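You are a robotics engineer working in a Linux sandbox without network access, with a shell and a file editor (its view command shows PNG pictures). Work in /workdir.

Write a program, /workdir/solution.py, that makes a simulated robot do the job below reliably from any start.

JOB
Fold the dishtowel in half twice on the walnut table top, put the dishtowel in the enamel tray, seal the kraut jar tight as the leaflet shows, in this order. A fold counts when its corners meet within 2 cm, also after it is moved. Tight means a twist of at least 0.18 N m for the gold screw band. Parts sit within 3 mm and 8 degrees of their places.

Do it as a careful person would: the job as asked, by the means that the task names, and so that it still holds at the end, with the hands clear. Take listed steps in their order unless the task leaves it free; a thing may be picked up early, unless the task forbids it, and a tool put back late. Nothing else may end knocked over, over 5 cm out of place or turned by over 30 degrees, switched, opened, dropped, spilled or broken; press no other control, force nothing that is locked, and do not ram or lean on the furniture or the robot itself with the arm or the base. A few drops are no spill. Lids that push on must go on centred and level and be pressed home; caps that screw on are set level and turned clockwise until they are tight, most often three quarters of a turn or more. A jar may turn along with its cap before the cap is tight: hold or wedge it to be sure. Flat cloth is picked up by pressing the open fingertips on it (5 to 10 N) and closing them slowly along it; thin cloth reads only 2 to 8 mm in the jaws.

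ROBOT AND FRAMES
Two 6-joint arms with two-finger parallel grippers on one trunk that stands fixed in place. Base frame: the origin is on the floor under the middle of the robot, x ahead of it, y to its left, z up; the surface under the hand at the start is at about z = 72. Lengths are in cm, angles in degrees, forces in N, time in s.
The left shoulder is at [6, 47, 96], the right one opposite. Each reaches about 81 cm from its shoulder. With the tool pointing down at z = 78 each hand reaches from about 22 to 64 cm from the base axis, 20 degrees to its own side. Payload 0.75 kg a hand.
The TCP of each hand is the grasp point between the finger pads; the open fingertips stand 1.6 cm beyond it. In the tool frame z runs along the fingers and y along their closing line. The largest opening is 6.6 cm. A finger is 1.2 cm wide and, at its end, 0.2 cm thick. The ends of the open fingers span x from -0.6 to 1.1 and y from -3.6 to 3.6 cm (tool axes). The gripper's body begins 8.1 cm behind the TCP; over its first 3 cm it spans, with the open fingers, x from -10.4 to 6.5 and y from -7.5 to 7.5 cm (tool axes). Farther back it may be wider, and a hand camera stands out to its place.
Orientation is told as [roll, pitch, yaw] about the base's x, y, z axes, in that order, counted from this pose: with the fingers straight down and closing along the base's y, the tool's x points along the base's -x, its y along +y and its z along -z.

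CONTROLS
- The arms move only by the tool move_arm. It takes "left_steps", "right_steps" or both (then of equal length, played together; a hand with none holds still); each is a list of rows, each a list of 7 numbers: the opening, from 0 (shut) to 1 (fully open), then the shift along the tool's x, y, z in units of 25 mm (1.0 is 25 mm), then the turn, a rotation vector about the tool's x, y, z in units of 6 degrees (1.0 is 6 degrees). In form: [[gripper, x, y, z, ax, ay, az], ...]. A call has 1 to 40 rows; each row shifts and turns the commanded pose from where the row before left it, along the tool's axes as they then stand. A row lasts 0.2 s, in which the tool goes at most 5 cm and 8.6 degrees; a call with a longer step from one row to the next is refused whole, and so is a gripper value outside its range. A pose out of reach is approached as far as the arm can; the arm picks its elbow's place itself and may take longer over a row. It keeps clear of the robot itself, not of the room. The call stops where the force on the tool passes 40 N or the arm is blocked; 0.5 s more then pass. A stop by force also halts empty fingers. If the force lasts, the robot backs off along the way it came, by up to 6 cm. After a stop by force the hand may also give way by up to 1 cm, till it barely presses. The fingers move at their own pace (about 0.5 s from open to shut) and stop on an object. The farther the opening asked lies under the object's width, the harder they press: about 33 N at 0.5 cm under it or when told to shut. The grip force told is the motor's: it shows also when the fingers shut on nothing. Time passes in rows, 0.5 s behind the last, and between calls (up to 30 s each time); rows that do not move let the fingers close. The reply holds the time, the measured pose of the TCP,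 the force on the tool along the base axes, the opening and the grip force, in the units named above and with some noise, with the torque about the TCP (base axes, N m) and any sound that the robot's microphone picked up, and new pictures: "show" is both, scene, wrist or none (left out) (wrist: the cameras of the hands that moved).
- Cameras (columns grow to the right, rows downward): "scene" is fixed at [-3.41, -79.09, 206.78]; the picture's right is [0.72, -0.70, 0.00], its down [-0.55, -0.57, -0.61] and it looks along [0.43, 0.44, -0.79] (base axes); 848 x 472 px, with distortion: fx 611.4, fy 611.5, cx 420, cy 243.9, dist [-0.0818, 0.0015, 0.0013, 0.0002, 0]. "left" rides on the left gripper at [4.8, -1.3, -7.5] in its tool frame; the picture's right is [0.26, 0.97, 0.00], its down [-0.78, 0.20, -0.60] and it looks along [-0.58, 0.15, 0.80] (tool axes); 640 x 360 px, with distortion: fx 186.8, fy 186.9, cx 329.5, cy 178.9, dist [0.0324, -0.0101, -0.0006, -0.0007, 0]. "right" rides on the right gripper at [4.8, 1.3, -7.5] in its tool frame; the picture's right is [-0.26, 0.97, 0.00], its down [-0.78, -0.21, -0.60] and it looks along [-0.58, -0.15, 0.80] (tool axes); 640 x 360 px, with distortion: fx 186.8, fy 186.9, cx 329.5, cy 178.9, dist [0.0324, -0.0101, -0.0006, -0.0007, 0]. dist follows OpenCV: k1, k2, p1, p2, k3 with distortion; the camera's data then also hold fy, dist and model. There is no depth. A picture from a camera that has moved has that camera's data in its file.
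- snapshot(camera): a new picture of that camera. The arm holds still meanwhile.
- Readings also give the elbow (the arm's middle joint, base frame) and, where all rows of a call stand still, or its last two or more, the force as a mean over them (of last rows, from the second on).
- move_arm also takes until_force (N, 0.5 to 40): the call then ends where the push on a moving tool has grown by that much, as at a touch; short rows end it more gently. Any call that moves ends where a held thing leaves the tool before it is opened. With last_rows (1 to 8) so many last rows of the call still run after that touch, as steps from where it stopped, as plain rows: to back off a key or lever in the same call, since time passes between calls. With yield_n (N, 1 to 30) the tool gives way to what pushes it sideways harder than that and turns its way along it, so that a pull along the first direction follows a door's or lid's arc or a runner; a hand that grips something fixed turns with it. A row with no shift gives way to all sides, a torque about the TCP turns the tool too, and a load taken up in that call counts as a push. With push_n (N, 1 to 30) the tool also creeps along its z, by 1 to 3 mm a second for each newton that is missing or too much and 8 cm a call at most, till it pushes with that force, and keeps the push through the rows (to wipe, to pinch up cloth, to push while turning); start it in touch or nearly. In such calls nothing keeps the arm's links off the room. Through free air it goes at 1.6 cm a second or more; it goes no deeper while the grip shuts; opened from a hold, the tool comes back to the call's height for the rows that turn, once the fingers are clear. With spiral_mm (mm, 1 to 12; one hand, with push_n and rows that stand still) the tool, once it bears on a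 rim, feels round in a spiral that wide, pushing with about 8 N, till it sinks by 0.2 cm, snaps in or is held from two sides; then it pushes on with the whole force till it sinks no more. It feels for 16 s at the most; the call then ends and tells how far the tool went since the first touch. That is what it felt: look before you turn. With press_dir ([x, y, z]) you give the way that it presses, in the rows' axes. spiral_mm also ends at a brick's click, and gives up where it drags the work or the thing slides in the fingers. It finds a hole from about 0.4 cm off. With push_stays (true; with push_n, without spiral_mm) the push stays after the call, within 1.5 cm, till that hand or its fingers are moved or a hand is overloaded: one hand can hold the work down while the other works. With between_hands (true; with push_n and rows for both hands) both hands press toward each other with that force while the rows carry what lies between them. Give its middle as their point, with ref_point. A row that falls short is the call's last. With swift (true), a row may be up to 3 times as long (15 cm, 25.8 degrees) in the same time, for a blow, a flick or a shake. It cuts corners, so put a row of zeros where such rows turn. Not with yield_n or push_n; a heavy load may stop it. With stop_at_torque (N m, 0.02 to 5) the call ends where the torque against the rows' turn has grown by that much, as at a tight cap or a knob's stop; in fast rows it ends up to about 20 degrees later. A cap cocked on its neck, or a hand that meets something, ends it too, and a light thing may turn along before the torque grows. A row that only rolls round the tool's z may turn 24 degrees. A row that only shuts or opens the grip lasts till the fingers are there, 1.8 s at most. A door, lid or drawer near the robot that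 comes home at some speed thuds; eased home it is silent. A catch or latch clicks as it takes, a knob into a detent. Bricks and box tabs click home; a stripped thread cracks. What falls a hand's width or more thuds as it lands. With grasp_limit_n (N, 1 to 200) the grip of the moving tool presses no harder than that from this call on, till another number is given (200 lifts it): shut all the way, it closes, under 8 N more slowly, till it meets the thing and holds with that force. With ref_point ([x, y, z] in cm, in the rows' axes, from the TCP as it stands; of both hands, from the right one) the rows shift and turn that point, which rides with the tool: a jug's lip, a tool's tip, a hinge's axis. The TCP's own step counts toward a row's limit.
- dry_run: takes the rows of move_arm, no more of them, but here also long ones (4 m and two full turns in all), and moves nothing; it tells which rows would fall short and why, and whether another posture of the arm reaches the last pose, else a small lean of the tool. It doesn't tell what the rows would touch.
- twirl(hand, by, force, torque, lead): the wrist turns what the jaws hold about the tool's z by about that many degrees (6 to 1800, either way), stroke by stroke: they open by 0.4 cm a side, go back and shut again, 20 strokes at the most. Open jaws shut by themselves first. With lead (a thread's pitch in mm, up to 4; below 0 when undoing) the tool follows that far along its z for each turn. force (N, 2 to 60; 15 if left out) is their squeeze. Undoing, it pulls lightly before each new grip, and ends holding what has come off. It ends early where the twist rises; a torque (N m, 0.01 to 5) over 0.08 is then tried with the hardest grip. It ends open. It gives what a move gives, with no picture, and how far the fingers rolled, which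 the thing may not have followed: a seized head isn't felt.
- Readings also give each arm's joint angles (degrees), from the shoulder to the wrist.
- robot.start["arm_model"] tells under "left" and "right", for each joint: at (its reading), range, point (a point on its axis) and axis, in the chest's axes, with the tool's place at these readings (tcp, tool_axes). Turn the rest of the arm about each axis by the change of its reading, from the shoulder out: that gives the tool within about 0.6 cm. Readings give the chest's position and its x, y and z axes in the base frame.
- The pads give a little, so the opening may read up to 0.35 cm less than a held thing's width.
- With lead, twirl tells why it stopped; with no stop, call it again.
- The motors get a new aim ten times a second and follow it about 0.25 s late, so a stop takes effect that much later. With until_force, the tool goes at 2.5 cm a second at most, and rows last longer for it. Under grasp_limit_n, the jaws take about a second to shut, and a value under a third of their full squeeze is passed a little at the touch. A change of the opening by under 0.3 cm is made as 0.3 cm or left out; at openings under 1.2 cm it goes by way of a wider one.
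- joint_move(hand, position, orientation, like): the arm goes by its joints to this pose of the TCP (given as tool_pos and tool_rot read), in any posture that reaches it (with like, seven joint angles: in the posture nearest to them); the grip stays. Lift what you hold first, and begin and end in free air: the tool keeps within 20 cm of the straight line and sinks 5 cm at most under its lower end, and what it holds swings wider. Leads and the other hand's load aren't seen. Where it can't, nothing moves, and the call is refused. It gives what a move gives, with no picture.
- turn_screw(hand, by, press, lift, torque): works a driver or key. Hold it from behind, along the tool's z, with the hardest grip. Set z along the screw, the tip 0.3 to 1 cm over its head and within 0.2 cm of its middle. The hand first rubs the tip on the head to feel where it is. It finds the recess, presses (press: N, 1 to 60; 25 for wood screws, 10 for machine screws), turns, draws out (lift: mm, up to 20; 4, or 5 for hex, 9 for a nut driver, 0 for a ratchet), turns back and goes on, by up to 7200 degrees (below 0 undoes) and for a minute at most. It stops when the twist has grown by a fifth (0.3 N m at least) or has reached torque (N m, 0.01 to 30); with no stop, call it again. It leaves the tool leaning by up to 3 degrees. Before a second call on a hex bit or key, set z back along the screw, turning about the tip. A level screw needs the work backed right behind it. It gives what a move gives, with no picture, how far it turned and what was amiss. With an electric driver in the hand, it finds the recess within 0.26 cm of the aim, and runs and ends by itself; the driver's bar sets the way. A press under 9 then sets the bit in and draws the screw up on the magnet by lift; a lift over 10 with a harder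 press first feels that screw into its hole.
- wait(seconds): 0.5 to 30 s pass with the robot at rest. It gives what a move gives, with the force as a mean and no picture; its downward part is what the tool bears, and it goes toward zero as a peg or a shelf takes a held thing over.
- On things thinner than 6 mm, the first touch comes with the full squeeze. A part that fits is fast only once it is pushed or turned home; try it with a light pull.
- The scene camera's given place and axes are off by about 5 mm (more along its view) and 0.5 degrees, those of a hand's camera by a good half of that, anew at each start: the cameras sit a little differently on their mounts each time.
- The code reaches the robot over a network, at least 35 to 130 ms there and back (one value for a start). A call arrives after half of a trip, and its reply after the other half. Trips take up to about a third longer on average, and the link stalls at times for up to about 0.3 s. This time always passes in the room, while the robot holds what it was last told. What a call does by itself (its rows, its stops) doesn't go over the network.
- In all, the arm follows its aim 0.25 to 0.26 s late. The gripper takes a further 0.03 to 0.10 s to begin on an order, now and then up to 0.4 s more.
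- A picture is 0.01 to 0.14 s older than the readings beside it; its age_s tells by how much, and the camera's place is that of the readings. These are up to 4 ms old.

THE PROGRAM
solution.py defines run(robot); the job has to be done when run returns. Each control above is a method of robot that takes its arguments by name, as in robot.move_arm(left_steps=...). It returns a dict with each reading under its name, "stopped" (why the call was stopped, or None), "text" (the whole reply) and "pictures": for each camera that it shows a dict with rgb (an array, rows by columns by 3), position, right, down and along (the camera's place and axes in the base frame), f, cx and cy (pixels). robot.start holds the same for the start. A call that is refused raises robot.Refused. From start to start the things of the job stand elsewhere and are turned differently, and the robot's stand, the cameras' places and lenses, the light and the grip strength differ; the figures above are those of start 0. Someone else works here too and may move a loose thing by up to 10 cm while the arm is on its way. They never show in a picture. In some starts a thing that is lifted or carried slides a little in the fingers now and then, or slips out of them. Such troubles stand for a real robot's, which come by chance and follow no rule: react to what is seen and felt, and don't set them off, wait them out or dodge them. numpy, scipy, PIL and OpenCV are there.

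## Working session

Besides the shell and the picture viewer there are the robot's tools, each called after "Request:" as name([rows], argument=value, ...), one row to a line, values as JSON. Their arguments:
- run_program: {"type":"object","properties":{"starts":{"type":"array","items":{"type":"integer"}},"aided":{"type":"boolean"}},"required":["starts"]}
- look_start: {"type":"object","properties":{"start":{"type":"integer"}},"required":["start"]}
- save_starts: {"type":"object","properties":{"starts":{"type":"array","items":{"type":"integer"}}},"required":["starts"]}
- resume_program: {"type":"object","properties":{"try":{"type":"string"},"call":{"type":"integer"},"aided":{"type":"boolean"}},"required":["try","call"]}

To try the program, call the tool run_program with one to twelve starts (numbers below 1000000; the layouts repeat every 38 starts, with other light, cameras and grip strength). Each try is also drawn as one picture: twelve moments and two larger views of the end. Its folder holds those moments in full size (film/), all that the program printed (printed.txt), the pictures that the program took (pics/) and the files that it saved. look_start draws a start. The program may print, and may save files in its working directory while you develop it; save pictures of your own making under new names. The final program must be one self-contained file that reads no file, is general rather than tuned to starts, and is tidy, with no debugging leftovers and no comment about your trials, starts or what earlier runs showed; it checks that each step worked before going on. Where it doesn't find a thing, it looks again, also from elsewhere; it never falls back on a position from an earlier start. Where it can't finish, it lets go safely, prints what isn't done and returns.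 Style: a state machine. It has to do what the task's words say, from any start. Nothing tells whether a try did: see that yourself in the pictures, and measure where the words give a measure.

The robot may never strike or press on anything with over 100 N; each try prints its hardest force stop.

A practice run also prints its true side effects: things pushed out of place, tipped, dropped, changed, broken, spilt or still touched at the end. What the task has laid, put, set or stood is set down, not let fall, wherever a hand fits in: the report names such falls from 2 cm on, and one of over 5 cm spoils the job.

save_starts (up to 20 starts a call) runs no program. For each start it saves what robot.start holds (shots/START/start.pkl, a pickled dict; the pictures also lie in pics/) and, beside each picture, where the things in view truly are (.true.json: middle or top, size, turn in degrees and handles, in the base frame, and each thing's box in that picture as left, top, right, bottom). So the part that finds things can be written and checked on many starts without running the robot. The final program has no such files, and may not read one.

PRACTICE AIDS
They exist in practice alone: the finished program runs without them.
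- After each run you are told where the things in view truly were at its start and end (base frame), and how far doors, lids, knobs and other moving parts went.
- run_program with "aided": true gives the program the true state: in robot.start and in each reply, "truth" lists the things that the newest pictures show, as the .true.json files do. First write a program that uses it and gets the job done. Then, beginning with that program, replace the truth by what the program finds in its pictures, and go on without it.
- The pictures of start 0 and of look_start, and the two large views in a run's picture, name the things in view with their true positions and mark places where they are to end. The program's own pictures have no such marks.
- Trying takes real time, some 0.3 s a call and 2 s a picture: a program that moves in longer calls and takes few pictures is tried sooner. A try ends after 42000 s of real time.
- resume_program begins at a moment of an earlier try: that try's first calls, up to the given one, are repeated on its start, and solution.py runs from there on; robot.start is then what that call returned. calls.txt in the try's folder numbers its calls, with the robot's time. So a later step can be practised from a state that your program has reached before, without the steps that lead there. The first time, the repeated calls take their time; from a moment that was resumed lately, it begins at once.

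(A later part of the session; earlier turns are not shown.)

```bash
cd /workdir; cat dev/t1.py; cat dev/z1.py; cat dev/harness.py; cat mk.sh
```

```text
def corners(): return np.array(TAP.T['dishtowel']['own_corners'])
def spread():
    C=corners(); return np.round([norm(C[i]-C[j]) for i,j in((0,3),(1,2),(0,1),(3,2),(0,2),(1,3))],1)
def note(f,tag,views=None):
    p=f.patch; C=corners(); H=np.array(TAP.T['dishtowel']['corners']); m=(C[0]+C[3])/2
    TAP.kept.append((len(TAP.log)-1,tag,(p.middle,p.heading,p.length,p.breadth),C,H))
    if tag=='flat': return log(tag,'err',(p.middle-C.mean(0))[:2],round(p.heading-bearing(C[0]-C[1]+C[3]-C[2]),1),round(p.length,1),round(p.breadth,1))
    if tag=='fitted': return log(tag,p.middle[:2],round(p.heading),round(p.length,1),round(p.breadth,1),'corners at',np.array([(C.mean(0)-p.middle)@p.along,(C.mean(0)-p.middle)@p.across]),H.tolist())
    if tag in('laid','pinned','slid','gripped','released','before','spun','raised','wall'): return log(tag,spread()[:2],' '.join(f"c{i}({(C[i]-p.middle)@p.along:+.1f},{(C[i]-p.middle)@p.across:+.1f},{C[i,2]-72:.1f})" for i in(0,3,2,1)))
    log(tag,'REL',' '.join(f"c{i}({(C[i]-m)@p.along:+.1f},{(C[i]-m)@p.across:+.1f})" for i in(0,3,2,1)),'max',spread().max(),'z',(C[[0,3,2,1],2]-72).round(1).tolist(),'top',TAP.T['dishtowel']['top_z'],'m',m[:2].round(1).tolist(),'w',TAP.rig.right.width)
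def true_left(f,c,hd):
    C=corners(); t=level(C[0]+C[3])/2+.65*toward(hd); log('left corner err',round((c-t)@toward(hd),2),round((c-t)@toward(hd+90),2),'heading',round(hd,1)); return c if c.any() else t
def true_scene(scene):
    T=TAP.T; scene.near_edge=T[NAMES['table']]['top'][0]-34.5
    for k in ['jar']+PARTS:
        if t:=T.get(NAMES[k]):
            b=Body(k,np.zeros(3),turn(UP*t['yaw']*1.7)@turn(X*t['tilt']*(t['tilt']>5))@UP); scene.bodies[k]=b.moved(np.array(t['centre'])-b.middle).resting(t['foot_top_z'][0] if t['tilt']<30 else 72)
    if t:=T.get(NAMES['board']): scene.boxes['board']=Box(at_height(t.get('centre',t.get('top')),72),(19.4,8.4,2),turn(UP*(t['yaw']+90)))
def tolerant(name,fallback,cls=Folder):
    real=getattr(cls,name)
    def f(s,*a):
        try: return real(s,*a)
        except Trouble as e: log('PERCEPTION',name,e); return fallback(s,*a)
    setattr(cls,name,f)
tolerant('left_end',lambda s,v,g:(np.zeros(3),g.heading))
tolerant('fitted',lambda s,*a:s,Patch)
PLAN={0:(1,40,4,0,32,2.6),2:(2,46,4,12,32,3.6),3:(1,46,5.5,0,42,2.6),4:(2,40,5.5,12,42,3.6),5:(3,46,7,15,32,2.6),6:(4,46,4,0,32,3.6),7:(2,46,5.5,0,32,3.6),8:(1,46,4,-10,42,2.6),11:(3,40,5.5,12,32,2.6),13:(0,46,7,20,42,3.6),14:(4,40,3,0,32,3.6),44:(1,46,5.5,20,42,2.6)}
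KEYS='PATH SLIDE_ROLL INSET PITCH SCOOP_ROLL SCOOP_DEPTH'.split()
def experiment(tap):
    if START in PLAN: globals().update(zip(KEYS,PLAN[START])); log(PLAN[START])
    rig=new_rig(tap); scene,_=cached_calibration(rig); true_scene(scene); h=Handler(rig,scene); f=Folder(h); tap.f=f
    C=corners(); f.patch=Patch(C.mean(0),bearing(C[0]-C[1]+C[3]-C[2]),LENGTH,WIDTH)
    for k,b in list(scene.bodies.items()):
        if box_distance(np.abs([(b.middle-f.patch.middle)@f.patch.along,(b.middle-f.patch.middle)@f.patch.across])-[20.1,14.9])<b.radius-.3: log('on towel',k); del scene.bodies[k]
    for a in rig.arms: f.park(a)
    f.fold_once(); f.fold_again(); f.carry()
PUSH,TORQUE={0:(12,.3),3:(16,.3),6:(16,.5),4:(20,.4)}.get(START,(16,.35))
def dump_towel(rig,h,views):
    R=rig.right; c,A,k=find_rectangle(views,'towel',(30,40),72.2,((15,-40),(75,35))); h.scene.near_edge=c[0]-17
    p=at_height(c+[-2,-14,0],TABLE+.2+FINGER); B=tool_axes(90,0); tray=h.scene.boxes['tray'].middle
    h.travel(R,(p+UP*3,B),6)
    for k in range(3):
        rig.move({R:[(p,B,6),(p,B,None,-UP*10)]},speed=5,free=False,still=1); rig.grip([R],4,2,0,0); rig.move({R:[(p+UP*3,B)]},speed=6,free=False,may_stop=True)
        if R.width>.1: break
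    q=np.array([min(tray[0],50),tray[1]-6,84]); rig.move({R:[(p+[0,-8,8],B),(q,B),(q+[0,-8,-2],B)]},free=False,may_stop=True); rig.grip([R],JAWS); rig.move({R:[(np.array([36,-30,95.]),tool_axes(60,20))]})
def start_job(tap):
    rig=new_rig(tap); scene,views=cached_calibration(rig); h=Handler(rig,scene); L,R=rig.arms
    rig.move({R:[(np.array([34,-24,96.]),tool_axes(45,10))]})
    views=h.overview()
    for n in ['jar']+PARTS: log(describe(scene.bodies[n]) if scene.search(n,views) else 'MISSING '+n)
    scene.add_board(views); log('board',scene.boxes['board'].middle,tap.T.get(NAMES['board'],{}).get('centre'))
    return rig,scene,h,views
def experiment(tap):
    rig,scene,h,views=start_job(tap); L,R=rig.arms
    views=views+[h.look_at(R,np.array([45,-8,72.]),32,10,60)]
    dump_towel(rig,h,views)
    for k in range(4):
        try: h.move_jar(); break
        except Trouble as e:
            log('TROUBLE',e); h.release('jar')
    s=Sealer(h); s.measure_stack(s.look_down())
    for n in PARTS:
        log('=====',n)
        for k in range(3):
            try: s.fit(n); break
            except Trouble as e:
                log('TROUBLE',e)
                if h.load:
                    if L.width>.3: raise
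                    h.load=None; scene.search(n,h.overview())
        else: return


# ================================================================ DEV HARNESS
import os, pickle, time, traceback
np.set_printoptions(precision=2, suppress=True, linewidth=200)
START = int(os.getcwd().split("start")[-1].split("_")[0]) if "start" in os.getcwd() else -1
LOGF = open('log.txt', 'w') if START >= 0 else None
NAMES=dict(weight='stoneware pickle weight',gasket='orange jar gasket',lid='white airlock lid',band='gold screw band',bung='black rubber bung',chamber='clear airlock chamber',bell='green airlock bell',cap='red airlock cap',jar='kraut jar',board='airlock parts board',tray='enamel tray',towel='dishtowel',leaflet='kraut jar leaflet',table='walnut table top')
class Tap:
    def __init__(s, r): s.r = r; s.start = r.start; s.Refused = r.Refused; s.log = [('start', {}, r.start, None)]; s.last = r.start; s.T = {}; s.rig = None; s.up(r.start); s.kept = []
    def up(s, r):
        for t in r.get('truth') or []: s.T[t['name']] = t
    def __getattr__(s, n):
        def f(**k):
            r = getattr(s.r, n)(**k); s.up(r)
            s.log.append((n, k, r, [(a.aim.copy(), a.goal, a.band.copy()) for a in s.rig.arms] if s.rig else None))
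            if 'time_s' in r: s.last = r
            if r.get('stopped'): log('   STOP', r['stopped'][:150])
            for key in r:
                if 'out of reach' in key: log('   SHORT', key[:10], str(r[key])[:200])
                if any(w in key for w in ('sound', 'heard', 'click', 'microphone')): log('   SOUND', key, r[key])
            return r
        return f
TAP = None
def log(*a):
    if LOGF: print(f"[{len(TAP.log)-1} t{TAP.last['time_s']:.0f}]" if TAP else '', *a, file=LOGF, flush=True)
def describe(b):
    t = TAP.T.get(NAMES.get(b.name))
    return f"{b.name} {b.middle.round(1)} lean {b.lean:.0f} m{b.merit:.2f}" + (f" err {b.middle - t['centre']} T{t['tilt']}" if t else '')
def true_offset(n):
    t, j = TAP.T.get(NAMES[n]), TAP.T.get('kraut jar')
    return t and j and f"{np.subtract(t['centre'], j['centre'])[:2]} z{t['foot_top_z'][0] - 72:.1f} T{t['tilt']}"
def keep(sealer, views, base):
    h = sealer.handler
    TAP.kept.append((len(TAP.log) - 1, sealer.part, base.name, [(v.arm.name, v.eye.copy()) for v in views], {n: (b.foot, b.axis) for n, b in h.scene.bodies.items()}, h.load and (h.held().foot, h.held().axis)))
def cached_calibration(rig, force=False):
    f = f'/workdir/dev/cal/{START}.v2'
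    if os.path.exists(f) and not force:
        cal, features, tray = pickle.load(open(f, 'rb')); views = []
        for a, c in zip(rig.arms, cal): a.offsets, a.sag, a.mount, a.white = c
    else:
        views = survey(rig); features = calibrate(rig.arms, views)
        for a in rig.arms: balance_white(a, views)
        s = Scene(); s.add_tray(views); tray = s.boxes['tray']; tray = tray.middle, tray.half * 2, tray.axes
        pickle.dump(([(a.offsets, a.sag, a.mount, a.white) for a in rig.arms], features, tray), open(f, 'wb'))
    pickle.dump([(a.offsets, a.sag, a.mount) for a in rig.arms], open('cal.pkl', 'wb'))
    for a in rig.arms: a.goal = a.pose
    scene = Scene(); scene.boxes |= find_leaflet(features); scene.boxes['tray'] = Tray(*tray)
    return scene, views
def run(robot):
    global TAP
    TAP = Tap(robot)
    try: experiment(TAP)
    except Exception: log(traceback.format_exc()); print(traceback.format_exc()[-80:])
    finally: pickle.dump(TAP.log, open('log.pkl', 'wb')); pickle.dump(TAP.kept, open('kept.pkl', 'wb'))
def new_rig(tap):
    tap.rig = Rig(tap); return tap.rig
#!/bin/sh
# usage: mk.sh DEVFILE...
cd /workdir; (cat src/[a-y]_*.py; cat dev/harness.py; for f in "$@"; do cat dev/$f.py; done) > solution.py; python -c "import solution"
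```

```bash
cd /workdir; cat src/a_base.py src/c_rig.py
```

```text
"""Fold a dishtowel twice, lay it in the tray, and seal the kraut jar with its airlock lid.

Lengths are in cm and angles in degrees. A pose is a pair (position, axes as columns).
"""
import functools
import itertools

import cv2
import numpy as np
from scipy import ndimage, optimize, sparse

X, Y, UP = np.eye(3)
TABLE = 72.0
FINGER = 1.6        # from the TCP to the fingertips
JAWS = 6.6          # largest opening
JOINTS = [0, 1, 3, 4, 5, 6]
POINTING_DOWN = np.diag([-1.0, 1.0, -1.0])
FINGER_SECTIONS = np.array([        # corners of a finger's cross sections, from its inner face
    [[-half, 0, z], [half, 0, z], [half, thick, z], [-half, thick, z]]
    for z, half, thick in ((1.6, 0.62, 0.25), (0, 0.9, 0.8), (-2.8, 1.5, 2.2), (-3.8, 2.2, 4.0), (-8, 2.4, 4.3))])


class Trouble(Exception):
    """A step did not work."""


# ---------------------------------------------------------------- geometry

def norm(v):
    return np.linalg.norm(v, axis=-1)


def unit(v):
    v = np.asarray(v, float)
    return v / np.maximum(norm(v), 1e-12)[..., None]


def turn(vector):
    """Rotation matrix of a rotation vector."""
    return cv2.Rodrigues(np.radians(np.asarray(vector, float)))[0]


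def turn_of(matrix):
    """Rotation vector of a rotation matrix."""
    half = (matrix - matrix.T)[[2, 0, 1], [1, 2, 0]] / 2
    cosine = (np.trace(matrix) - 1) / 2
    if cosine < -0.99:
        return np.degrees(cv2.Rodrigues(np.ascontiguousarray(matrix))[0].ravel())
    return unit(half) * np.degrees(np.arctan2(norm(half), cosine))


def angle(a, b):
    return np.degrees(np.arccos(np.clip(np.sum(unit(a) * unit(b), -1), -1, 1)))


def swing(a, b):
    """The smallest rotation that takes direction a to direction b."""
    return turn(unit(np.cross(a, b) + 1e-9 * Y) * angle(a, b))


def bearing(v):
    return np.degrees(np.arctan2(v[1], v[0]))


def toward(heading):
    return turn(UP * heading) @ X


def wrap(degrees, period=360):
    return (degrees + period / 2) % period - period / 2


def at_height(point, z):
    return np.array([point[0], point[1], z], float)


def tool_axes(heading, tilt=0.0, roll=0.0):
    """Fingers down with the camera behind them, then tipped forward along the heading."""
    return turn(UP * heading) @ turn(-Y * tilt) @ turn(X * roll) @ POINTING_DOWN


def grid(low, high, step, z):
    """Points over a rectangle of the plane at height z, x along the rows and y along the columns."""
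    xs, ys = (np.arange(low[k], high[k], step) for k in (0, 1))
    return np.stack(np.meshgrid(xs, ys, [z], indexing="ij"), -1)[:, :, 0]


def box_distance(beyond):
    """Signed distance from a box, given how far points lie beyond its faces."""
    return norm(np.maximum(beyond, 0)) + np.minimum(beyond.max(-1), 0)


def raised(pose, height):
    return pose[0] + UP * height, pose[1]


def cross_matrix(v):
    return np.cross(np.eye(3), v[..., None, :])


# ---------------------------------------------------------------- arms

class Arm:
    """Kinematics of one arm, with its calibration and an estimate of its joints' friction.

    A joint moves only once its command leads it by more than its friction holds. The lead
    needed is the middle of that dead band plus or minus its half width; both are tracked.
    """

    STIFFNESS = np.array([300.0, 300, 300, 60, 60, 60])     # N cm per degree
    HALF_BAND = np.array([0.16, 0.0, 0.45, 0.18, 0.25, 0.16])
    FINE_GAIN = np.array([4.0, 22, 6, 2, 2.5, 1.5])         # lead per degree still to go

    def __init__(self, name, reading):
        self.name = name
        model = reading["arm_model"][name]
        chest = np.round(reading["chest position"], 1)
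        self.home = np.array(model["at"])[JOINTS]
        self.limits = np.array(model["range"])[JOINTS]
        self.pivots = np.array(model["point"])[JOINTS] + chest
        self.hinges = unit(np.array(model["axis"])[JOINTS])
        self.tool = np.array(model["tcp"]) + chest, turn(turn_of(np.array(model["tool_axes"]).T))
        self.shoulder = self.pivots[1]
        self.hand = np.sign(self.hinges[0, 2])          # the arms are mirror images
        self.wrist_length = norm(self.tool[0] - self.pivots[4])
        self.span = norm(self.pivots[2] - self.shoulder) + norm(self.pivots[4] - self.pivots[2])
        self.offsets, self.sag, self.white = np.zeros(6), np.zeros(6), np.ones(3)
        self.band = np.zeros((6, 2))
        self.band_doubt = np.tile(np.diag([0.5, 0.04]) ** 2, (6, 1, 1))
        self.read(reading)
        self.opening = self.width
        self.forget_command()
        camera = reading["pictures"][name]
        position, axes = self.command
        self.mount = (axes.T @ (camera["position"] - position), axes.T @ camera_axes(camera))

    def forward(self, q):
        """Tool pose and Jacobian (per degree) for joint angles q."""
        axes, shift, hinges, pivots = np.eye(3), np.zeros(3), [], []
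        for hinge, pivot, change in zip(self.hinges, self.pivots, q - self.home):
            hinges.append(axes @ hinge)
            pivots.append(axes @ pivot + shift)
            step = turn(hinge * change)
            shift = shift + axes @ (pivot - step @ pivot)
            axes = axes @ step
        position, hinges = axes @ self.tool[0] + shift, np.array(hinges)
        levers = np.radians(np.cross(hinges, position - np.array(pivots)))
        return position, axes @ self.tool[1], np.vstack([levers.T, hinges.T])

    def inverse(self, position, axes, q):
        for _ in range(60):
            p, r, jacobian = self.forward(q)
            error = np.r_[position - p, turn_of(axes @ r.T)]
            if np.abs(error).max() < 1e-3:
                break
            step = np.linalg.solve(jacobian.T @ jacobian + 1e-5 * np.eye(6), jacobian.T @ error)
            q = q + step * min(1, 15 / np.abs(step).max())
        return q

    def levers(self, q):
        """Lever of the hand's weight about each joint."""
        _, axes, jacobian = self.forward(q)
        return -np.degrees(jacobian[2]) + np.cross(jacobian[3:].T, 11 * axes[:, 2])[:, 2]

    def true_pose(self, q):
        return self.forward(q + self.offsets + self.sag * self.levers(q))[:2]

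    def joints_for(self, position, axes, near=None):
        """Joint readings at which the tool truly has this pose."""
        if near is None:
            near = np.array([0.0, 15, 90, 0, 70, 0])
            near[0] = self.hand * bearing(position - self.wrist_length * axes[:, 2] - self.shoulder)
            upright = swing(axes[:, 2], -UP) @ axes
            near[5] = wrap(near[0] - self.hand * bearing(-upright[:, 0]))
        q = self.inverse(position, axes, near + self.offsets) - self.offsets
        return q - self.sag * self.levers(q)

    def stretch(self, position, axes):
        """How much the arm lacks of being straight."""
        return self.span - norm(position - self.wrist_length * axes[:, 2] - self.shoulder)

    def reaches(self, position, axes, spare=2.5):
        if self.stretch(position, axes) < spare:
            return False
        q = self.joints_for(position, axes)
        return bool(np.all((q > self.limits[:, 0] + 4) & (q < self.limits[:, 1] - 4)) and abs(q[3]) < 110 and q[4] > 18
                    and norm(self.true_pose(q)[0] - position) < 0.1)

    @property
    def pose(self):
        return self.true_pose(self.q)

    def camera_pose(self, q):
        position, axes = self.true_pose(q)
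        return position + axes @ self.mount[0], axes @ self.mount[1]

    def read(self, reading):
        """Take the joint angles, refined by the tool's pose, whose position has finer digits."""
        roll, pitch, yaw = reading[self.name + "_tool_rot"]
        q = np.array(reading[self.name + "_joint angles"])[JOINTS]
        position, axes, jacobian = self.forward(q)
        error = np.r_[reading[self.name + "_tool_pos"] - position, turn_of(tool_axes(yaw, -pitch, roll) @ axes.T)]
        weighted = jacobian.T * [25, 25, 25, 1, 1, 1]
        self.q = q + np.linalg.solve(weighted @ jacobian + np.eye(6), weighted @ error)
        self.width = reading[self.name + "_gripper_width"]
        self.force = np.array(reading.get(self.name + "_mean force", reading[self.name + "_wrist_force"]))
        self.torque = np.array(reading[self.name + "_wrist_torque"])

    def forget_command(self):
        """The robot has made the measured pose its commanded one."""
        self.aim = self.q.copy()
        self.command = self.forward(self.aim)[:2]
        self.goal, self.push = self.pose, np.zeros(3)
        self.band[:, 0] = 0
        self.band_doubt[:, 0, :] = self.band_doubt[:, :, 0] = 0
        self.band_doubt[:, 0, 0] = 0.3 ** 2

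    def dead_band(self, q):
        load = max(self.levers(q)[1], 10)
        middle = self.band[:, 0] + [0, 0.4 - 0.026 * load, 0.05, 0, -0.05, 0]
        half = self.band[:, 1] + self.HALF_BAND + [0, 0.026 * load, 0, 0, 0, 0]
        return middle, np.maximum(half, 0.03)

    def learn_friction(self, before):
        """Kalman update of the dead bands after a move through free air."""
        middle, half = self.dead_band(self.q)
        travel = min(norm(self.q - before), 40)
        self.band_doubt += np.diag([0.04 + 0.008 * travel, 0.001 * travel]) ** 2
        for j in np.flatnonzero(np.abs(self.stroke) > 0.25):
            row = np.array([1, np.sign(self.stroke[j])])
            surprise = self.farthest[j] - self.q[j] - row[1] * half[j] - middle[j]
            gain = self.band_doubt[j] @ row / (row @ self.band_doubt[j] @ row + 0.08 ** 2)
            self.band[j] += gain * surprise
            self.band_doubt[j] -= np.outer(gain, row @ self.band_doubt[j])
        self.band[:, 0] += 0.5 * (np.abs(self.stroke) <= 0.25) * np.clip(self.wanted - self.q, -0.15, 0.15)

    def error(self):
        """How far the fingers are from their goal."""
        (p0, r0), (p1, r1) = self.pose, self.goal
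        return norm(p1 - p0) + 2 * np.radians(norm(turn_of(r0.T @ r1)))

    def split_turn(self, pose):
        """The turn from the goal to a pose, as a swing and a spin that the wrist's range allows."""
        whole, spin = self.goal[1].T @ pose[1], 0.0
        if norm(turn_of(whole)) > (45 if abs(self.q[5]) < 125 else 8):
            spin = self.hand * (self.joints_for(*pose)[5] - self.joints_for(*self.goal)[5])
        return turn_of(whole @ turn(-UP * spin)), spin

    def turn_to(self, pose):
        rest, spin = self.split_turn(pose)
        return norm(rest + UP * spin)

    def path(self, pose, count):
        """Poses on the straight way from the goal to a pose, which becomes the goal."""
        (p0, r0), (p1, r1) = self.goal, pose
        rest, spin = self.split_turn(pose)
        self.goal = np.array(p1, float), r1
        return [(p0 + (p1 - p0) * t, r0 @ turn(rest * t) @ turn(UP * spin * t))
                for t in np.arange(1, count + 1) / count]

    def row_toward(self, aim, opening):
        """The longest allowed row toward these joint angles."""
        self.aim = aim
        position, axes, _ = self.forward(aim)
        shift = self.command[1].T @ (position - self.command[0])
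        spin = turn_of(self.command[1].T @ axes)
        share = 1 / max(1, norm(shift) / 4.9, norm(spin) / 8.5)
        self.arrived = share == 1
        self.command = self.command[0] + self.command[1] @ shift * share, self.command[1] @ turn(spin * share)
        return [float(np.clip(opening / JAWS, 0, 1)), *(shift * share / 2.5).tolist(), *(spin * share / 6).tolist()]

    def rows(self, poses, openings, pushes):
        """Rows that lead each joint by its friction, and by what makes the tool push as asked."""
        rows, q = [], self.q
        self.wanted, self.stroke = self.q, np.zeros(6)
        for pose, opening, push in zip(poses, openings, pushes):
            q = self.joints_for(*pose, q)
            step = q - self.wanted
            self.stroke = np.where(step * self.stroke < -1e-4, 0, self.stroke) + step
            self.wanted = q
            middle, half = self.dead_band(q)
            lead = middle + half * np.tanh(self.FINE_GAIN * self.stroke / half)
            lead += np.degrees(self.forward(q)[2][:3].T @ push) / self.STIFFNESS
            rows.append(self.row_toward(q + lead, opening))
        while not self.arrived:
            rows.append(self.row_toward(self.aim, self.opening))
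        self.farthest = self.aim
        return rows

    def stirring_rows(self, point, shift, radius, phase):
        """Rows that shift a point of the tool and swing it out and back in a level spiral.

        The motion comes mostly from the wrist, so that the big joints keep pressing down.
        """
        position, _, jacobian = self.forward(self.q)
        ease = np.array([0.3, 0, 0.1, 1, 1, 0])
        motion = jacobian[:3] + np.radians(np.cross(jacobian[3:].T, point - position)).T
        joints = ease[:, None] * np.linalg.pinv(motion * ease)
        centre = self.aim + joints @ shift
        offsets = [radius * np.sin(np.pi * step / 18) ** 0.6 * toward(phase + 55 * step) for step in range(1, 18)]
        return [self.row_toward(centre + joints @ offset, self.opening) for offset in offsets + [np.zeros(3)]]

    def rolling_rows(self, degrees, pace):
        """Rows that turn the last joint alone, clockwise as seen from behind the hand."""
        count, spin = int(np.ceil(abs(degrees) / pace)), turn(UP * degrees)
        self.command, self.goal = (self.command[0], self.command[1] @ spin), (self.goal[0], self.goal[1] @ spin)
        self.aim = self.inverse(*self.command, self.aim + np.eye(6)[5] * self.hand * degrees)
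        return [[float(self.opening / JAWS), 0, 0, 0, 0, 0, float(degrees / count / 6)]] * count

    def resting_row(self):
        """A row that takes the lead off the joints, which would else creep on."""
        return self.row_toward(self.wanted + self.dead_band(self.wanted)[0], self.opening)


# ---------------------------------------------------------------- moving

class Rig:
    """The robot, moved in true poses."""

    def __init__(self, robot):
        self.robot = robot
        self.left, self.right = self.arms = [Arm(name, robot.start) for name in ("left", "right")]
        self.stopped = None

    def call(self, control, **arguments):
        reply = getattr(self.robot, control)(**arguments)
        if "left_tool_pos" in reply:
            for arm in self.arms:
                arm.read(reply)
        return reply

    def look(self, arm):
        return View(self.call("snapshot", camera=arm.name)["pictures"][arm.name], arm)

    def move(self, plans, speed=14.0, free=True, still=0, may_stop=False, **options):
        """Lead each arm in plans through its list of poses, all in step. Returns the reply.

        A pose may carry two more items: the opening to arrive with, and the force to push with.
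        With free set the hands are taken to touch nothing, so that their lag tells of friction.
        """
        tracks = {arm: ([], [], []) for arm in plans}
        for stage in zip(*plans.values()):
            stage = [(way[:2], arm.opening if len(way) < 3 or way[2] is None else way[2], way[3] if len(way) > 3 else 0 * UP)
                     for arm, way in zip(plans, stage)]
            count = int(np.ceil(max(max(norm(pose[0] - arm.goal[0]) / (0.2 * speed), norm(push - arm.push) / 4,
                                        arm.turn_to(pose) / min(6.5, 0.5 * speed + 1), 1)
                                    for arm, (pose, _, push) in zip(plans, stage))))
            for arm, (pose, opening, push) in zip(plans, stage):
                poses, openings, pushes = tracks[arm]
                poses.extend(arm.path(pose, count))
                openings.extend(np.linspace(arm.opening, opening, count + 1)[1:])
                pushes.extend(np.linspace(arm.push, push, count + 1)[1:])
                arm.opening, arm.push = opening, push
        before = {arm: arm.q for arm in plans}
        rows = {arm: arm.rows(*track) for arm, track in tracks.items()}
        total = max(map(len, rows.values())) + still
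        for arm, listed in rows.items():
            listed.extend([[listed[-1][0]] + [0] * 6] * (total - len(listed)))
            if free and still:
                listed.append(arm.resting_row())
        total += bool(free and still)
        show = options.pop("show", None)
        for part in np.array_split(np.arange(total), -(-total // 40)):
            if show and part[-1] == total - 1:
                options["show"] = show
            reply = self.play({arm: [listed[i] for i in part] for arm, listed in rows.items()}, **options)
            if self.stopped:
                break
        if free and not self.stopped:
            for arm in plans:
                arm.learn_friction(before[arm])
        if self.stopped and not may_stop:
            raise Trouble("a move was cut short: " + self.stopped)
        return reply

    def move_and_look(self, plans, **options):
        pictures = self.move(plans, still=1, show="wrist", **options)["pictures"]
        return [View(pictures[arm.name], arm) for arm in plans]

    def play(self, rows, **options):
        """Play ready-made rows for some arms."""
        reply = self.call("move_arm", **{arm.name + "_steps": listed for arm, listed in rows.items()}, **options)
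        self.stopped = reply["stopped"] or next((key for key in reply if "out of reach" in key), None)
        if self.stopped:
            for arm in rows:
                arm.forget_command()
        return reply

    def grip(self, arms, *openings, **options):
        """Take the fingers through these openings while the hands stay as they are."""
        for arm in arms:
            arm.opening = openings[-1]
        return self.play({arm: [[float(opening / JAWS)] + [0] * 6 for opening in openings] for arm in arms}, **options)

    def roll(self, arm, degrees, pace=20, **options):
        return self.play({arm: arm.rolling_rows(degrees, pace)}, **options)

    def settle(self, arms, within=0.05, tries=6):
        """Correct the hands until they are at their goals. Returns the largest error left."""
        for attempt in range(tries + 1):
            errors = [arm.error() for arm in arms]
            off = [arm for arm, error in zip(arms, errors) if error > within]
            if not off or attempt == tries:
                return max(errors)
            self.move({arm: [arm.goal] for arm in off}, still=1)


CALIBRATION_POSES = [       # of the left hand: x, y, z, heading, tilt, roll
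    (33, 16, 98, -25, 15, 0), (38, 15, 91, -40, 15, 10), (46, 16, 89, -50, 5, -10), (48, 20, 90, -10, 5, -14),
    (42, 22, 95, 0, 25, 0), (32, 24, 91, 15, 10, 14), (29, 34, 97, 5, 28, 0), (32, 42, 90, -15, 5, -14),
    (38, 48, 96, -30, 25, 8), (48, 46, 90, -65, 8, 14), (52, 38, 92, -40, 15, -8), (46, 36, 102, -5, 25, 0),
    (44, 32, 90, 35, 5, 0), (38, 28, 100, -20, 5, 0),
]


def survey(rig):
    """Take both hand cameras round the table and return their views."""
    views = []
    for x, y, z, heading, tilt, roll in CALIBRATION_POSES:
        views += rig.move_and_look({arm: [(np.array([x, side * y, z]), tool_axes(side * heading, tilt, side * roll), JAWS)]
                                    for arm, side in ((rig.left, 1), (rig.right, -1))})
    return views
```

```bash
cd /workdir; cat src/e_scene.py src/f_hand.py
```

```text
# ---------------------------------------------------------------- the scene

HAND_BOXES = (      # rail, camera stand, camera and wrist, by opposite corners in the tool's frame
    ((-3, -8, -11.5), (3, 8, -7.7)), ((-10.9, -2.6, -13), (-3, 2.6, -8)),
    ((3, -3.2, -10.5), (6.7, 3.2, -6.4)), ((-3.5, -3.5, -23), (3.5, 3.5, -17)))
PARTS_AREA = (18, 0), (82, 66)
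SURE = 0.45     # merit from which a body counts as seen


@functools.cache
def hand_points(opening):
    """Points on the hand in the tool's frame, and the gap that each has to keep."""
    body = []
    for low, high in HAND_BOXES:
        ticks = [np.linspace(a, b, int((b - a) / 2) + 2) for a, b in zip(low, high)]
        points = np.stack(np.meshgrid(*ticks), -1).reshape(-1, 3)
        body.append(points[np.any((points == low) | (points == high), 1)])
    finger = np.vstack([np.linspace(a, b, 4, endpoint=False) for a, b in zip(FINGER_SECTIONS, FINGER_SECTIONS[1:])])
    finger = np.concatenate([finger, (finger + np.roll(finger, 1, 1)) / 2]).reshape(-1, 3) + Y * opening / 2
    points = np.vstack([finger, finger * [1, -1, 1]] + body)
    return points, np.interp(points[:, 2], [-6, FINGER], [0.8, 0.15])


class Box:
    def __init__(self, middle, size, axes=np.eye(3)):
        self.middle, self.half, self.axes = np.array(middle, float), np.array(size) / 2, axes

    def size(self):
        return norm(self.half)

    def distance(self, points):
        return box_distance(np.abs((points - self.middle) @ self.axes) - self.half)


class Tray(Box):
    def distance(self, points):
        hollow = Box(self.middle + UP * 10.3, (2 * self.half[0] - 1.8, 2 * self.half[1] - 1.8, 20), self.axes)
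        return np.maximum(super().distance(points), -hollow.distance(points))


def find_rectangle(views, material, size, z, area):
    """Middle, axes and contrast of the patch of a material that is most like a rectangle of this size."""
    points = grid(*area, 0.5, z)
    likeness = from_above(views, points, material)[0]
    span = np.ceil(np.hypot(*size) / 2) + 3
    offsets, found = grid((-span, -span), (span + 0.1, span + 0.1), 0.5, 0), []
    for heading in range(-90, 90, 2):
        beyond = (np.abs(offsets @ turn(UP * heading))[..., :2] - np.divide(size, 2)).max(-1)
        weights = np.clip(-2 * beyond, -1, 1) * np.exp(-np.abs(beyond) / 3) * (beyond < 3)
        weights /= np.where(weights > 0, weights.clip(0).sum(), (-weights).clip(0).sum())
        contrast = cv2.filter2D(likeness, -1, weights, borderType=cv2.BORDER_CONSTANT)
        found.append((points.reshape(-1, 3)[contrast.argmax()], turn(UP * heading), contrast.max()))
    return max(found, key=lambda rectangle: rectangle[2])


def find_leaflet(features):
    """Boxes round the leaning leaflet and its foot, from the features that lie in its plane."""
    points = features[np.all((features > (52, -50, TABLE + 2)) & (features < (98, 50, TABLE + 27)), 1)]
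    if len(points) < 12:
        raise Trouble("the leaflet is not to be seen")
    a, b, c = points[np.random.default_rng(0).integers(len(points), size=(3, 400))]
    normals = unit(np.cross(b - a, c - a))
    near = np.abs(normals @ points.T - np.sum(normals * a, 1)[:, None]) < 0.5
    points = points[near[np.argmax(near.sum(1) * (np.abs(normals[:, 0]) > 0.7))]]
    normal = np.linalg.svd(points - points.mean(0))[2][2]
    axes = turn(UP * bearing(normal * np.sign(normal[0])))
    sheet = axes @ turn(Y * 30)
    edges = np.percentile(points @ sheet[:, 1], (1, 99))
    middle = sheet @ [np.median(points @ sheet[:, 0]), edges.mean(), 0]
    middle += sheet[:, 2] * (TABLE + 13.5 - middle[2]) / sheet[2, 2]
    width = 44 + abs(edges[1] - edges[0] - 40)
    return {"leaflet": Box(middle, (1.5, width, 32), sheet),
            "leaflet foot": Box(at_height(middle + 2 * axes[:, 0], TABLE), (21, width, 2), axes)}


class Scene:
    """Where the things are."""

    def __init__(self):
        self.bodies = {}
        self.boxes = {"trunk": Box((0, 0, 41), (35, 200, 83))}

    def others(self):
        return list(self.bodies.values())

    def gaps(self, points, without=()):
        """How far each point is from the nearest thing."""
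        middle, gaps = points.mean(0), np.full(len(points), 12.0)
        span = norm(points - middle).max() + 4
        for name, thing in (self.bodies | self.boxes).items():
            if name not in without and norm(thing.middle - middle) < span + thing.size():
                gaps = np.minimum(gaps, thing.distance(points))
        return gaps

    def room(self, pose, opening, without=(), load=None):
        """The room that a hand and its load have to spare at a pose."""
        points, needs = hand_points(round(opening, 1))
        points = points @ pose[1].T + pose[0]
        if (over_table := np.min(points[:, 2] - TABLE - needs + needs.min())) < 0:
            return over_table
        room = np.min(self.gaps(points, without) - needs)
        return min(room, self.gaps(load.carried(pose).hull(), without).min()) if load else room

    def search(self, name, views, area=PARTS_AREA, least=SURE - 0.15):
        """Look for a body in an area of the table and note it if it is there. Returns whether it is."""
        others = [body for body in self.others() if body.name != name]
        fits = [identify(name, spot, views, others) for spot in likely_spots(name, views, *area, 3)]
        for fit in fits:
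            fit.merit -= 0.3 * any(body.distance(fit.middle) < 0 and body.merit > fit.merit for body in others)
        best = max(fits, key=lambda fit: fit.merit, default=None)
        if best and best.merit > least:
            self.bodies[name] = best
            return True
        return False

    def add_board(self, views):
        middle, axes, contrast = find_rectangle(views, "board", (19, 8), TABLE + 1, PARTS_AREA)
        if contrast < 0.15:
            raise Trouble("the parts board is not to be seen")
        gasket = self.bodies.get("gasket")
        along = axes[:, 0] * (np.sign((gasket.foot - middle) @ axes[:, 0]) if gasket else 1)
        for name, shift, size in (("board", 0, (19.4, 8.4, 2)), ("peg", 6, (4.2, 4.2, 5.2)),
                                  ("bung holder", -0.7, (2.2, 2.2, 4)), ("chamber holder", -6.3, (2.8, 2.8, 6))):
            self.boxes[name] = Box(at_height(middle + shift * along, TABLE), size, axes)

    def add_tray(self, views):
        middle, axes, contrast = find_rectangle(views, "lid", (27, 22), TABLE + 2.5, ((20, -72), (84, -8)))
        if contrast < 0.08:
            raise Trouble("the tray is not to be seen")
        self.boxes["tray"] = Tray(at_height(middle, TABLE), (27, 22, 5), axes)

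    def mind_hand(self, pose):
        """Count the hand that holds still among the things."""
        for k, (low, high) in enumerate(HAND_BOXES + (((-2, -5.5, -8), (2, 5.5, FINGER)),)):
            self.boxes[f"hand {k}"] = Box(pose[0] + pose[1] @ np.add(low, high) / 2, np.subtract(high, low) + 1, pose[1])

    def forget_hand(self):
        self.boxes = {name: box for name, box in self.boxes.items() if not name.startswith("hand")}


# ---------------------------------------------------------------- handling the round things

GRIPS = {       # radius, the stretch of the body's height that the fingertips may take, and the force
    "jar": (2.55, 10.2, 11.2, 200), "weight": (0.475, 0.95, 2.0, 20), "gasket": (2.55, 0.13, 0.4, 14),
    "lid": (1.19, 1.1, 2.0, 20), "band": (2.88, 0.5, 1.5, 200), "bung": (1.1, 1.15, 1.6, 12),
    "chamber": (1.6, 2.0, 3.6, 16), "bell": (0.95, 2.2, 2.7, 10), "cap": (1.9, 0.4, 1.2, 14),
}
OVERVIEW = ((33, 18), (31, 36), (35, 53), (52, 53), (66, 47), (49, 35), (64, 28), (50, 16))


def grip_opening(name):
    return min(2 * GRIPS[name][0] + 1.4, JAWS)


def nominal_load(name, slant):
    """A body in the frame of a tool that grips it at this angle to its axis."""
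    _, low, high, _ = GRIPS[name]
    axis = UP @ tool_axes(0, slant)
    height = (low + high) / 2 + ((high - low) / 2 - 0.62 * abs(axis[0])) * axis[2]
    beyond = (UP - axis * axis[2]) * 0.55 / max(abs(axis[0]), 0.5)
    return Body(name, FINGER * UP - beyond - axis * height, axis)


def bringing(load, target, axes):
    """The tool pose, turned as little as can be from these axes, that has its load at a target."""
    axes = swing(axes @ load.axis, target.axis) @ axes
    return target.foot - axes @ load.foot, axes


class Handler:
    """Moves the hands among the things, and the round things with the left hand."""

    def __init__(self, rig, scene):
        self.rig, self.scene, self.arm = rig, scene, rig.left
        self.load = None        # the body in the left hand, in the tool's frame

    def load_of(self, arm):
        return self.load if arm is self.arm else None

    def plan_for(self, arm):
        self.scene.mind_hand(next(other for other in self.rig.arms if other is not arm).goal)

    def hopping(self, way, margins, openings, load):
        """The poses of a way, raised where they would have less room than the margins."""
        lifts, steps = np.zeros(len(way)), np.arange(len(way))
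        for k in steps:
            while lifts[k] < 20:
                lack = margins[k] - min(self.scene.room(raised(way[k], lifts[k]), width, load=load) for width in openings)
                if lack <= 0:
                    break
                lifts[k] += max(lack, 0.5)
        lifts = np.max(lifts - 2.0 * np.maximum(np.abs(steps - steps[:, None]) - 1, 0), 1)
        return [raised(step, lift) for step, lift in zip(way, lifts)]

    def travel(self, arm, pose, opening=None, look=False):
        """Take a hand to a pose, over whatever is in the way."""
        self.plan_for(arm)
        start, opening = arm.goal, arm.opening if opening is None else opening
        load = self.load_of(arm)
        count = int(max(norm(pose[0] - start[0]) / 2.7, arm.turn_to(pose) / 6.4)) + 1
        way, arm.goal = [start] + arm.path(pose, count), start
        margins = [min(1.5, *(norm(p[:2] - end[:2]) / 2 + norm(turn_of(axes.T @ r)) / 12 - 0.3 for end, axes in (start, pose)))
                   for p, r in way]
        way = self.hopping(way, margins, [arm.width] if load else [arm.width, opening], load)
        for position, axes in way[1:-1]:
            position -= unit(at_height(position - arm.shoulder, 0)) * max(0, 3 - arm.stretch(position, axes))
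        way = way[int(way[0][0][2] == start[0][2]):] + [pose] * int(way[-1][0][2] > pose[0][2] + 0.01)
        plans = {arm: [(*step, opening) for step in way]}
        return self.rig.move_and_look(plans, speed=20)[0] if look else self.rig.move(plans, speed=20, still=1)

    def viewpoint(self, arm, spot, distance, steep, heading):
        """A pose that sees a spot, as near as can be to this angle from the vertical and this heading."""
        self.plan_for(arm)
        sight = unit((1.8, 0, FINGER) - arm.mount[0])
        options = itertools.product(range(-180, 180, 15), range(-45, 46, 15), (0, 4, 8))
        for spin, lean, more in sorted(options, key=lambda o: abs(o[0]) / 4 + abs(o[1]) + 4 * o[2]):
            axes = tool_axes(heading + spin, steep + lean - angle(sight, UP))
            pose = spot - axes @ (arm.mount[0] + sight * (distance + more)), axes
            if arm.stretch(*pose) > 4 and self.scene.room(pose, JAWS, load=self.load_of(arm)) > 1.5 and arm.reaches(*pose):
                return pose
        raise Trouble("there is no way to look at " + str(spot.round()))

    def look_at(self, arm, *sight):
        return self.travel(arm, self.viewpoint(arm, *sight), None if self.load_of(arm) else JAWS, look=True)

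    def overview(self):
        return [self.look_at(self.arm, np.array([x, y, TABLE]), 27, 5, 100 if x > 45 else 60) for x, y in OVERVIEW]

    def inspect(self, name):
        """Look at a body from close by, and search for it if it is not where it was."""
        last = self.scene.bodies.get(name)
        for distance, span in ((16, 2), (25, 14)) * bool(last):
            heading = bearing(last.middle - self.arm.shoulder)
            views = [self.look_at(self.arm, last.middle, distance, 22, heading + spin) for spin in (60, -15)]
            if self.scene.search(name, views, (last.middle - span - 6, last.middle + span + 6), SURE):
                return self.scene.bodies[name]
        self.scene.bodies.pop(name, None)
        if self.scene.search(name, self.overview()):
            raise Trouble(f"the {name} is somewhere else")
        raise Trouble(f"the {name} is not to be found")

    def strain(self, load, pose):
        """By how much the arm is too straight: there its friction reads as a force that stops it."""
        return max(0, (11 if load.name == "jar" else 5.5) - self.arm.stretch(*pose))

    def best_pose(self, load, target, heading, without=()):
        """A roomy and reachable tool pose that has a load at a target, near a heading; or None."""
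        self.plan_for(self.arm)
        frame = turn(UP * bearing(target.axis)) @ turn(Y * target.lean)
        opening, options = grip_opening(load.name), []
        for spin in range(0, 360, 12):
            pose = bringing(load, target, frame @ tool_axes(spin) @ swing(load.axis, -UP))
            if angle(pose[1][:, 2], -UP) < 62 and abs(pose[1][2, 1]) < 0.3 and self.arm.stretch(*pose) > 2.5:
                room = min(self.scene.room(raised(pose, lift), opening, (load.name, *without)) for lift in (0, 4))
                cost = abs(wrap(bearing(np.cross(pose[1][:, 1], UP)) - heading)) / 90 - 3 * min(room, 0.6)
                cost += self.strain(load, pose) / 4
                options += [(cost, pose)] * bool(room > 0)
        return next((pose for _, pose in sorted(options, key=lambda option: option[0])
                     if self.arm.reaches(*pose) and self.arm.reaches(*raised(pose, 4))), None)

    def grasps(self, body, limit=180, without=("peg",)):
        """Ways to pick a body up, as pairs of the load that it makes and the tool's pose; the best first."""
        found = []
        for slant in sorted({*range(-180, 181, 10), -15, -5, 5, 15}):
            if abs(slant) <= limit and abs(abs(slant) - body.lean) <= 50:
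                load = nominal_load(body.name, slant)
                if pose := self.best_pose(load, body, bearing(body.middle - self.arm.shoulder) + 30, without):
                    found.append((abs(slant) + 7 * self.strain(load, pose), load, pose))
        return [grasp[1:] for grasp in sorted(found, key=lambda grasp: grasp[0])]

    def pick(self, load, pose):
        """Pick a body up and hold it just clear of where it was."""
        rig, arm, name = self.rig, self.arm, load.name
        body, (radius, _, _, force) = self.scene.bodies[name], GRIPS[name]
        hover = body.hull()[:, 2].max() + 1.2 - (pose[0] + FINGER * pose[1][:, 2])[2]
        view = self.travel(arm, raised(pose, hover), grip_opening(name), look=True)
        others, slack = self.scene.others(), (1, 1, 0.08) + ((1, 1, 5) if 12 < body.lean < 168 else (0.1, 0.1, 0.1))
        body = body.aligned([view], others, 0.8).fitted([view], others, slack)
        log('low look', describe(body)) #DEV
        if body.merit < SURE - 0.3 * (name == "jar"):
            raise Trouble(f"the {name} is no longer there")
        pose = bringing(load, body, pose[1])
        rig.move({arm: [raised(pose, hover - 0.6)]}, speed=6, still=1)
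        rig.settle([arm], 0.15, 2)
        rig.move({arm: [pose]}, speed=5, still=1)
        rig.settle([arm], 0.08, 3)
        load = body.seen_from(arm.pose)
        log('at grasp', round(arm.error(), 2), load.foot, arm.force) #DEV
        rig.grip([arm], 0, 0, grasp_limit_n=force)
        log('gripped', arm.width) #DEV
        if not radius < arm.width < 2 * radius + 0.3:
            self.release(name)
            raise Trouble(f"the {name} is not in the fingers")
        self.load = load.moved(-Y * load.middle[1])
        del self.scene.bodies[name]

    def held(self):
        return self.load.carried(self.arm.pose)

    def measure_load(self, views, base=()):
        """Fit the load to the views; it may have slid in the fingers."""
        name, frame, others = self.load.name, self.arm.pose[1], self.scene.others()
        fit = self.held().fitted(views, others, (0.1, 0.1, 0.1, 0.5, 1.5, 0.5), (3, 2, 2, 1.5, 1.5), frame)
        if fit.merit < 0.75:
            guesses = [self.held().moved(0, turn(frame[:, 1] * lean)).aligned(views, others, 1.0, frame[:, [0, 2, 1]])
                       for lean in (0, -8, 8, -18, 18)]
            slid = max(guesses, key=lambda guess: guess.merit).fitted(views, others, (0.5, 0.1, 0.5, 1, 8, 1), frame=frame)
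            fit = slid if slid.merit > fit.merit + 0.06 else fit
        self.load = fit.seen_from(self.arm.pose)
        log('load', self.load.foot, self.load.axis, 'merit', round(fit.merit, 2), 'w', self.arm.width, describe(fit)) #DEV
        if self.arm.width < GRIPS[name][0]:
            raise Trouble(f"the {name} has slipped out")

    def release(self, name, gap=1.2):
        """Open the fingers and draw the hand up."""
        opening = min(max(self.arm.width, 2 * GRIPS[name][0]) + gap, JAWS)
        if self.load:
            self.scene.bodies[name], self.load = self.held(), None
        self.rig.grip([self.arm], opening, opening)
        self.rig.move({self.arm: [raised(self.arm.pose, 1.0)]}, speed=4, free=False)
        self.rig.move({self.arm: [raised(self.arm.goal, 3.5)]}, speed=8, still=1)

    def free_spots(self, name, avoid):
        """Places on the table within easy reach and away from a point, the best first."""
        spots = grid((self.scene.near_edge + 4, 12), (58, 56), 2.0, TABLE + 0.5).reshape(-1, 3)
        gaps = self.scene.gaps(spots, (name,))
        reach, last = norm((spots - self.arm.shoulder)[:, :2]), self.scene.bodies[name].middle
        cost = 0.05 * norm(spots - last) + np.maximum(7 - gaps, 0) + 0.3 * np.maximum(np.abs(reach - 42) - 7, 0)
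        cost += 0.6 * np.maximum(16 - norm(spots - avoid), 0)
        return spots[np.argsort(cost)[:9:3]]

    def relay(self, body, leans, avoid):
        """Put a body down at a handier place, with the first of these leans that can be had."""
        grasps, spots = self.grasps(body), self.free_spots(body.name, avoid)
        for lean, (load, pose), spot, spin in itertools.product(leans, grasps, spots, (0, 180, 90, -90)):
            heading = bearing(spot - self.arm.shoulder)
            target = Body(body.name, spot, turn(np.cross(UP, toward(heading + spin)) * lean) @ UP).resting(TABLE)
            if (lean or not spin) and abs(angle(load.axis, -UP) - lean) < 50 and (down := self.best_pose(load, target, heading)):
                self.pick(load, pose)
                return self.put_down(target, down[1])
        raise Trouble(f"there is no way to move the {body.name}")

    def lift(self):
        self.measure_load(self.rig.move_and_look({self.arm: [raised(self.arm.goal, 1.8)]}, speed=5))

    def put_down(self, target, axes):
        self.lift()
        self.measure_load([self.travel(self.arm, raised(bringing(self.load, target, axes), 1.5), look=True)])
        pose = bringing(self.load, target, axes)
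        self.rig.move({self.arm: [raised(pose, 0.3)]}, speed=5, still=1)
        self.rig.settle([self.arm], 0.1, 2)
        self.rig.move({self.arm: [(*raised(pose, -0.1), None, -UP)]}, speed=3, free=False, still=1)
        self.release(target.name)

    def jar_route(self):
        """Points along a way among the things to a place where both hands can work at the jar."""
        jar = self.scene.bodies["jar"]
        points = grid((self.scene.near_edge + 6, -8), (78, 50), 1.0, TABLE + 1.2)
        index, points = np.arange(points[..., 0].size).reshape(points.shape[:2]), points.reshape(-1, 3)
        gaps = self.scene.gaps(points, ("jar",)) - jar.radius
        reach = norm((points - self.arm.shoulder)[:, :2])
        toll = np.interp(gaps, (0.3, 0.7, 2), (40, 6, 1)) + np.interp(reach, (58, 70, 74), (0, 2, 200))
        a, b = np.hstack([[index[:-1, 1:-1].ravel(), np.roll(index, (-i, -j), (0, 1))[:-1, 1:-1].ravel()]
                          for i, j in ((0, 1), (1, 0), (1, 1), (1, -1))])
        graph = sparse.csr_matrix(((toll[a] + toll[b]) / 2 * norm(points[a] - points[b]), (a, b)), (len(points),) * 2)
        way, previous = sparse.csgraph.dijkstra(graph, False, norm(points - jar.foot).argmin(), True)
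        cost = (0.03 * way + np.maximum(reach - 49, 0) ** 2 / 4 + np.maximum(8 - gaps, 0) ** 2 / 3 + 0.3 * np.maximum(points[:, 0] - 46, 0)
                + 0.5 * np.maximum(norm((points - self.rig.right.shoulder)[:, :2]) - 72, 0))
        route = [cost.argmin()]
        while previous[route[0]] >= 0:
            route.insert(0, previous[route[0]])
        return ndimage.uniform_filter1d(np.vstack([jar.foot, points[route]]), 3, 0, mode="nearest")

    def move_jar(self):
        rig, arm, jar = self.rig, self.arm, self.inspect("jar")
        route = self.jar_route()
        for name in PARTS:
            if name in self.scene.bodies and norm((self.scene.bodies[name].middle - route[-1])[:2]) < 11 and name != "gasket":
                self.relay(self.inspect(name), (0, 90), route[-1])
        route = self.jar_route()
        log('route', route[0], route[-1], len(route)) #DEV
        for load, pose in self.grasps(jar, 50):
            way = [bringing(load, Body("jar", at_height(point, jar.foot[2])), pose[1]) for point in route[::-2][::-1]]
            if all(arm.reaches(*raised(step, 4)) and self.scene.room(step, JAWS, ("jar",)) > 0.5 for step in way):
                break
        else:
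            raise Trouble("there is no way to move the jar")
        self.pick(load, pose)
        down = at_height(way[-1][0], arm.goal[0][2]), arm.goal[1]
        way = [(at_height(position, down[0][2] + 0.7), down[1]) for position, _ in [arm.goal] + way]
        way = [(*step, None, 6 * UP) for step in self.hopping(way, [0.4] * len(way), [arm.width], self.load)]
        log('jar lifts', max(w[0][2] for w in way) - down[0][2]) #DEV
        rig.move({arm: way[:1]}, speed=3, free=False, still=1)
        log('jar up', arm.pose[0] - arm.goal[0]) #DEV
        rig.move({arm: way[1:]}, speed=9, free=False, still=1)
        log('jar there', arm.pose[0] - arm.goal[0], arm.width, arm.force) #DEV
        rig.move({arm: [(*down, None, -UP)]}, speed=2, free=False, still=2)
        self.release("jar")
```

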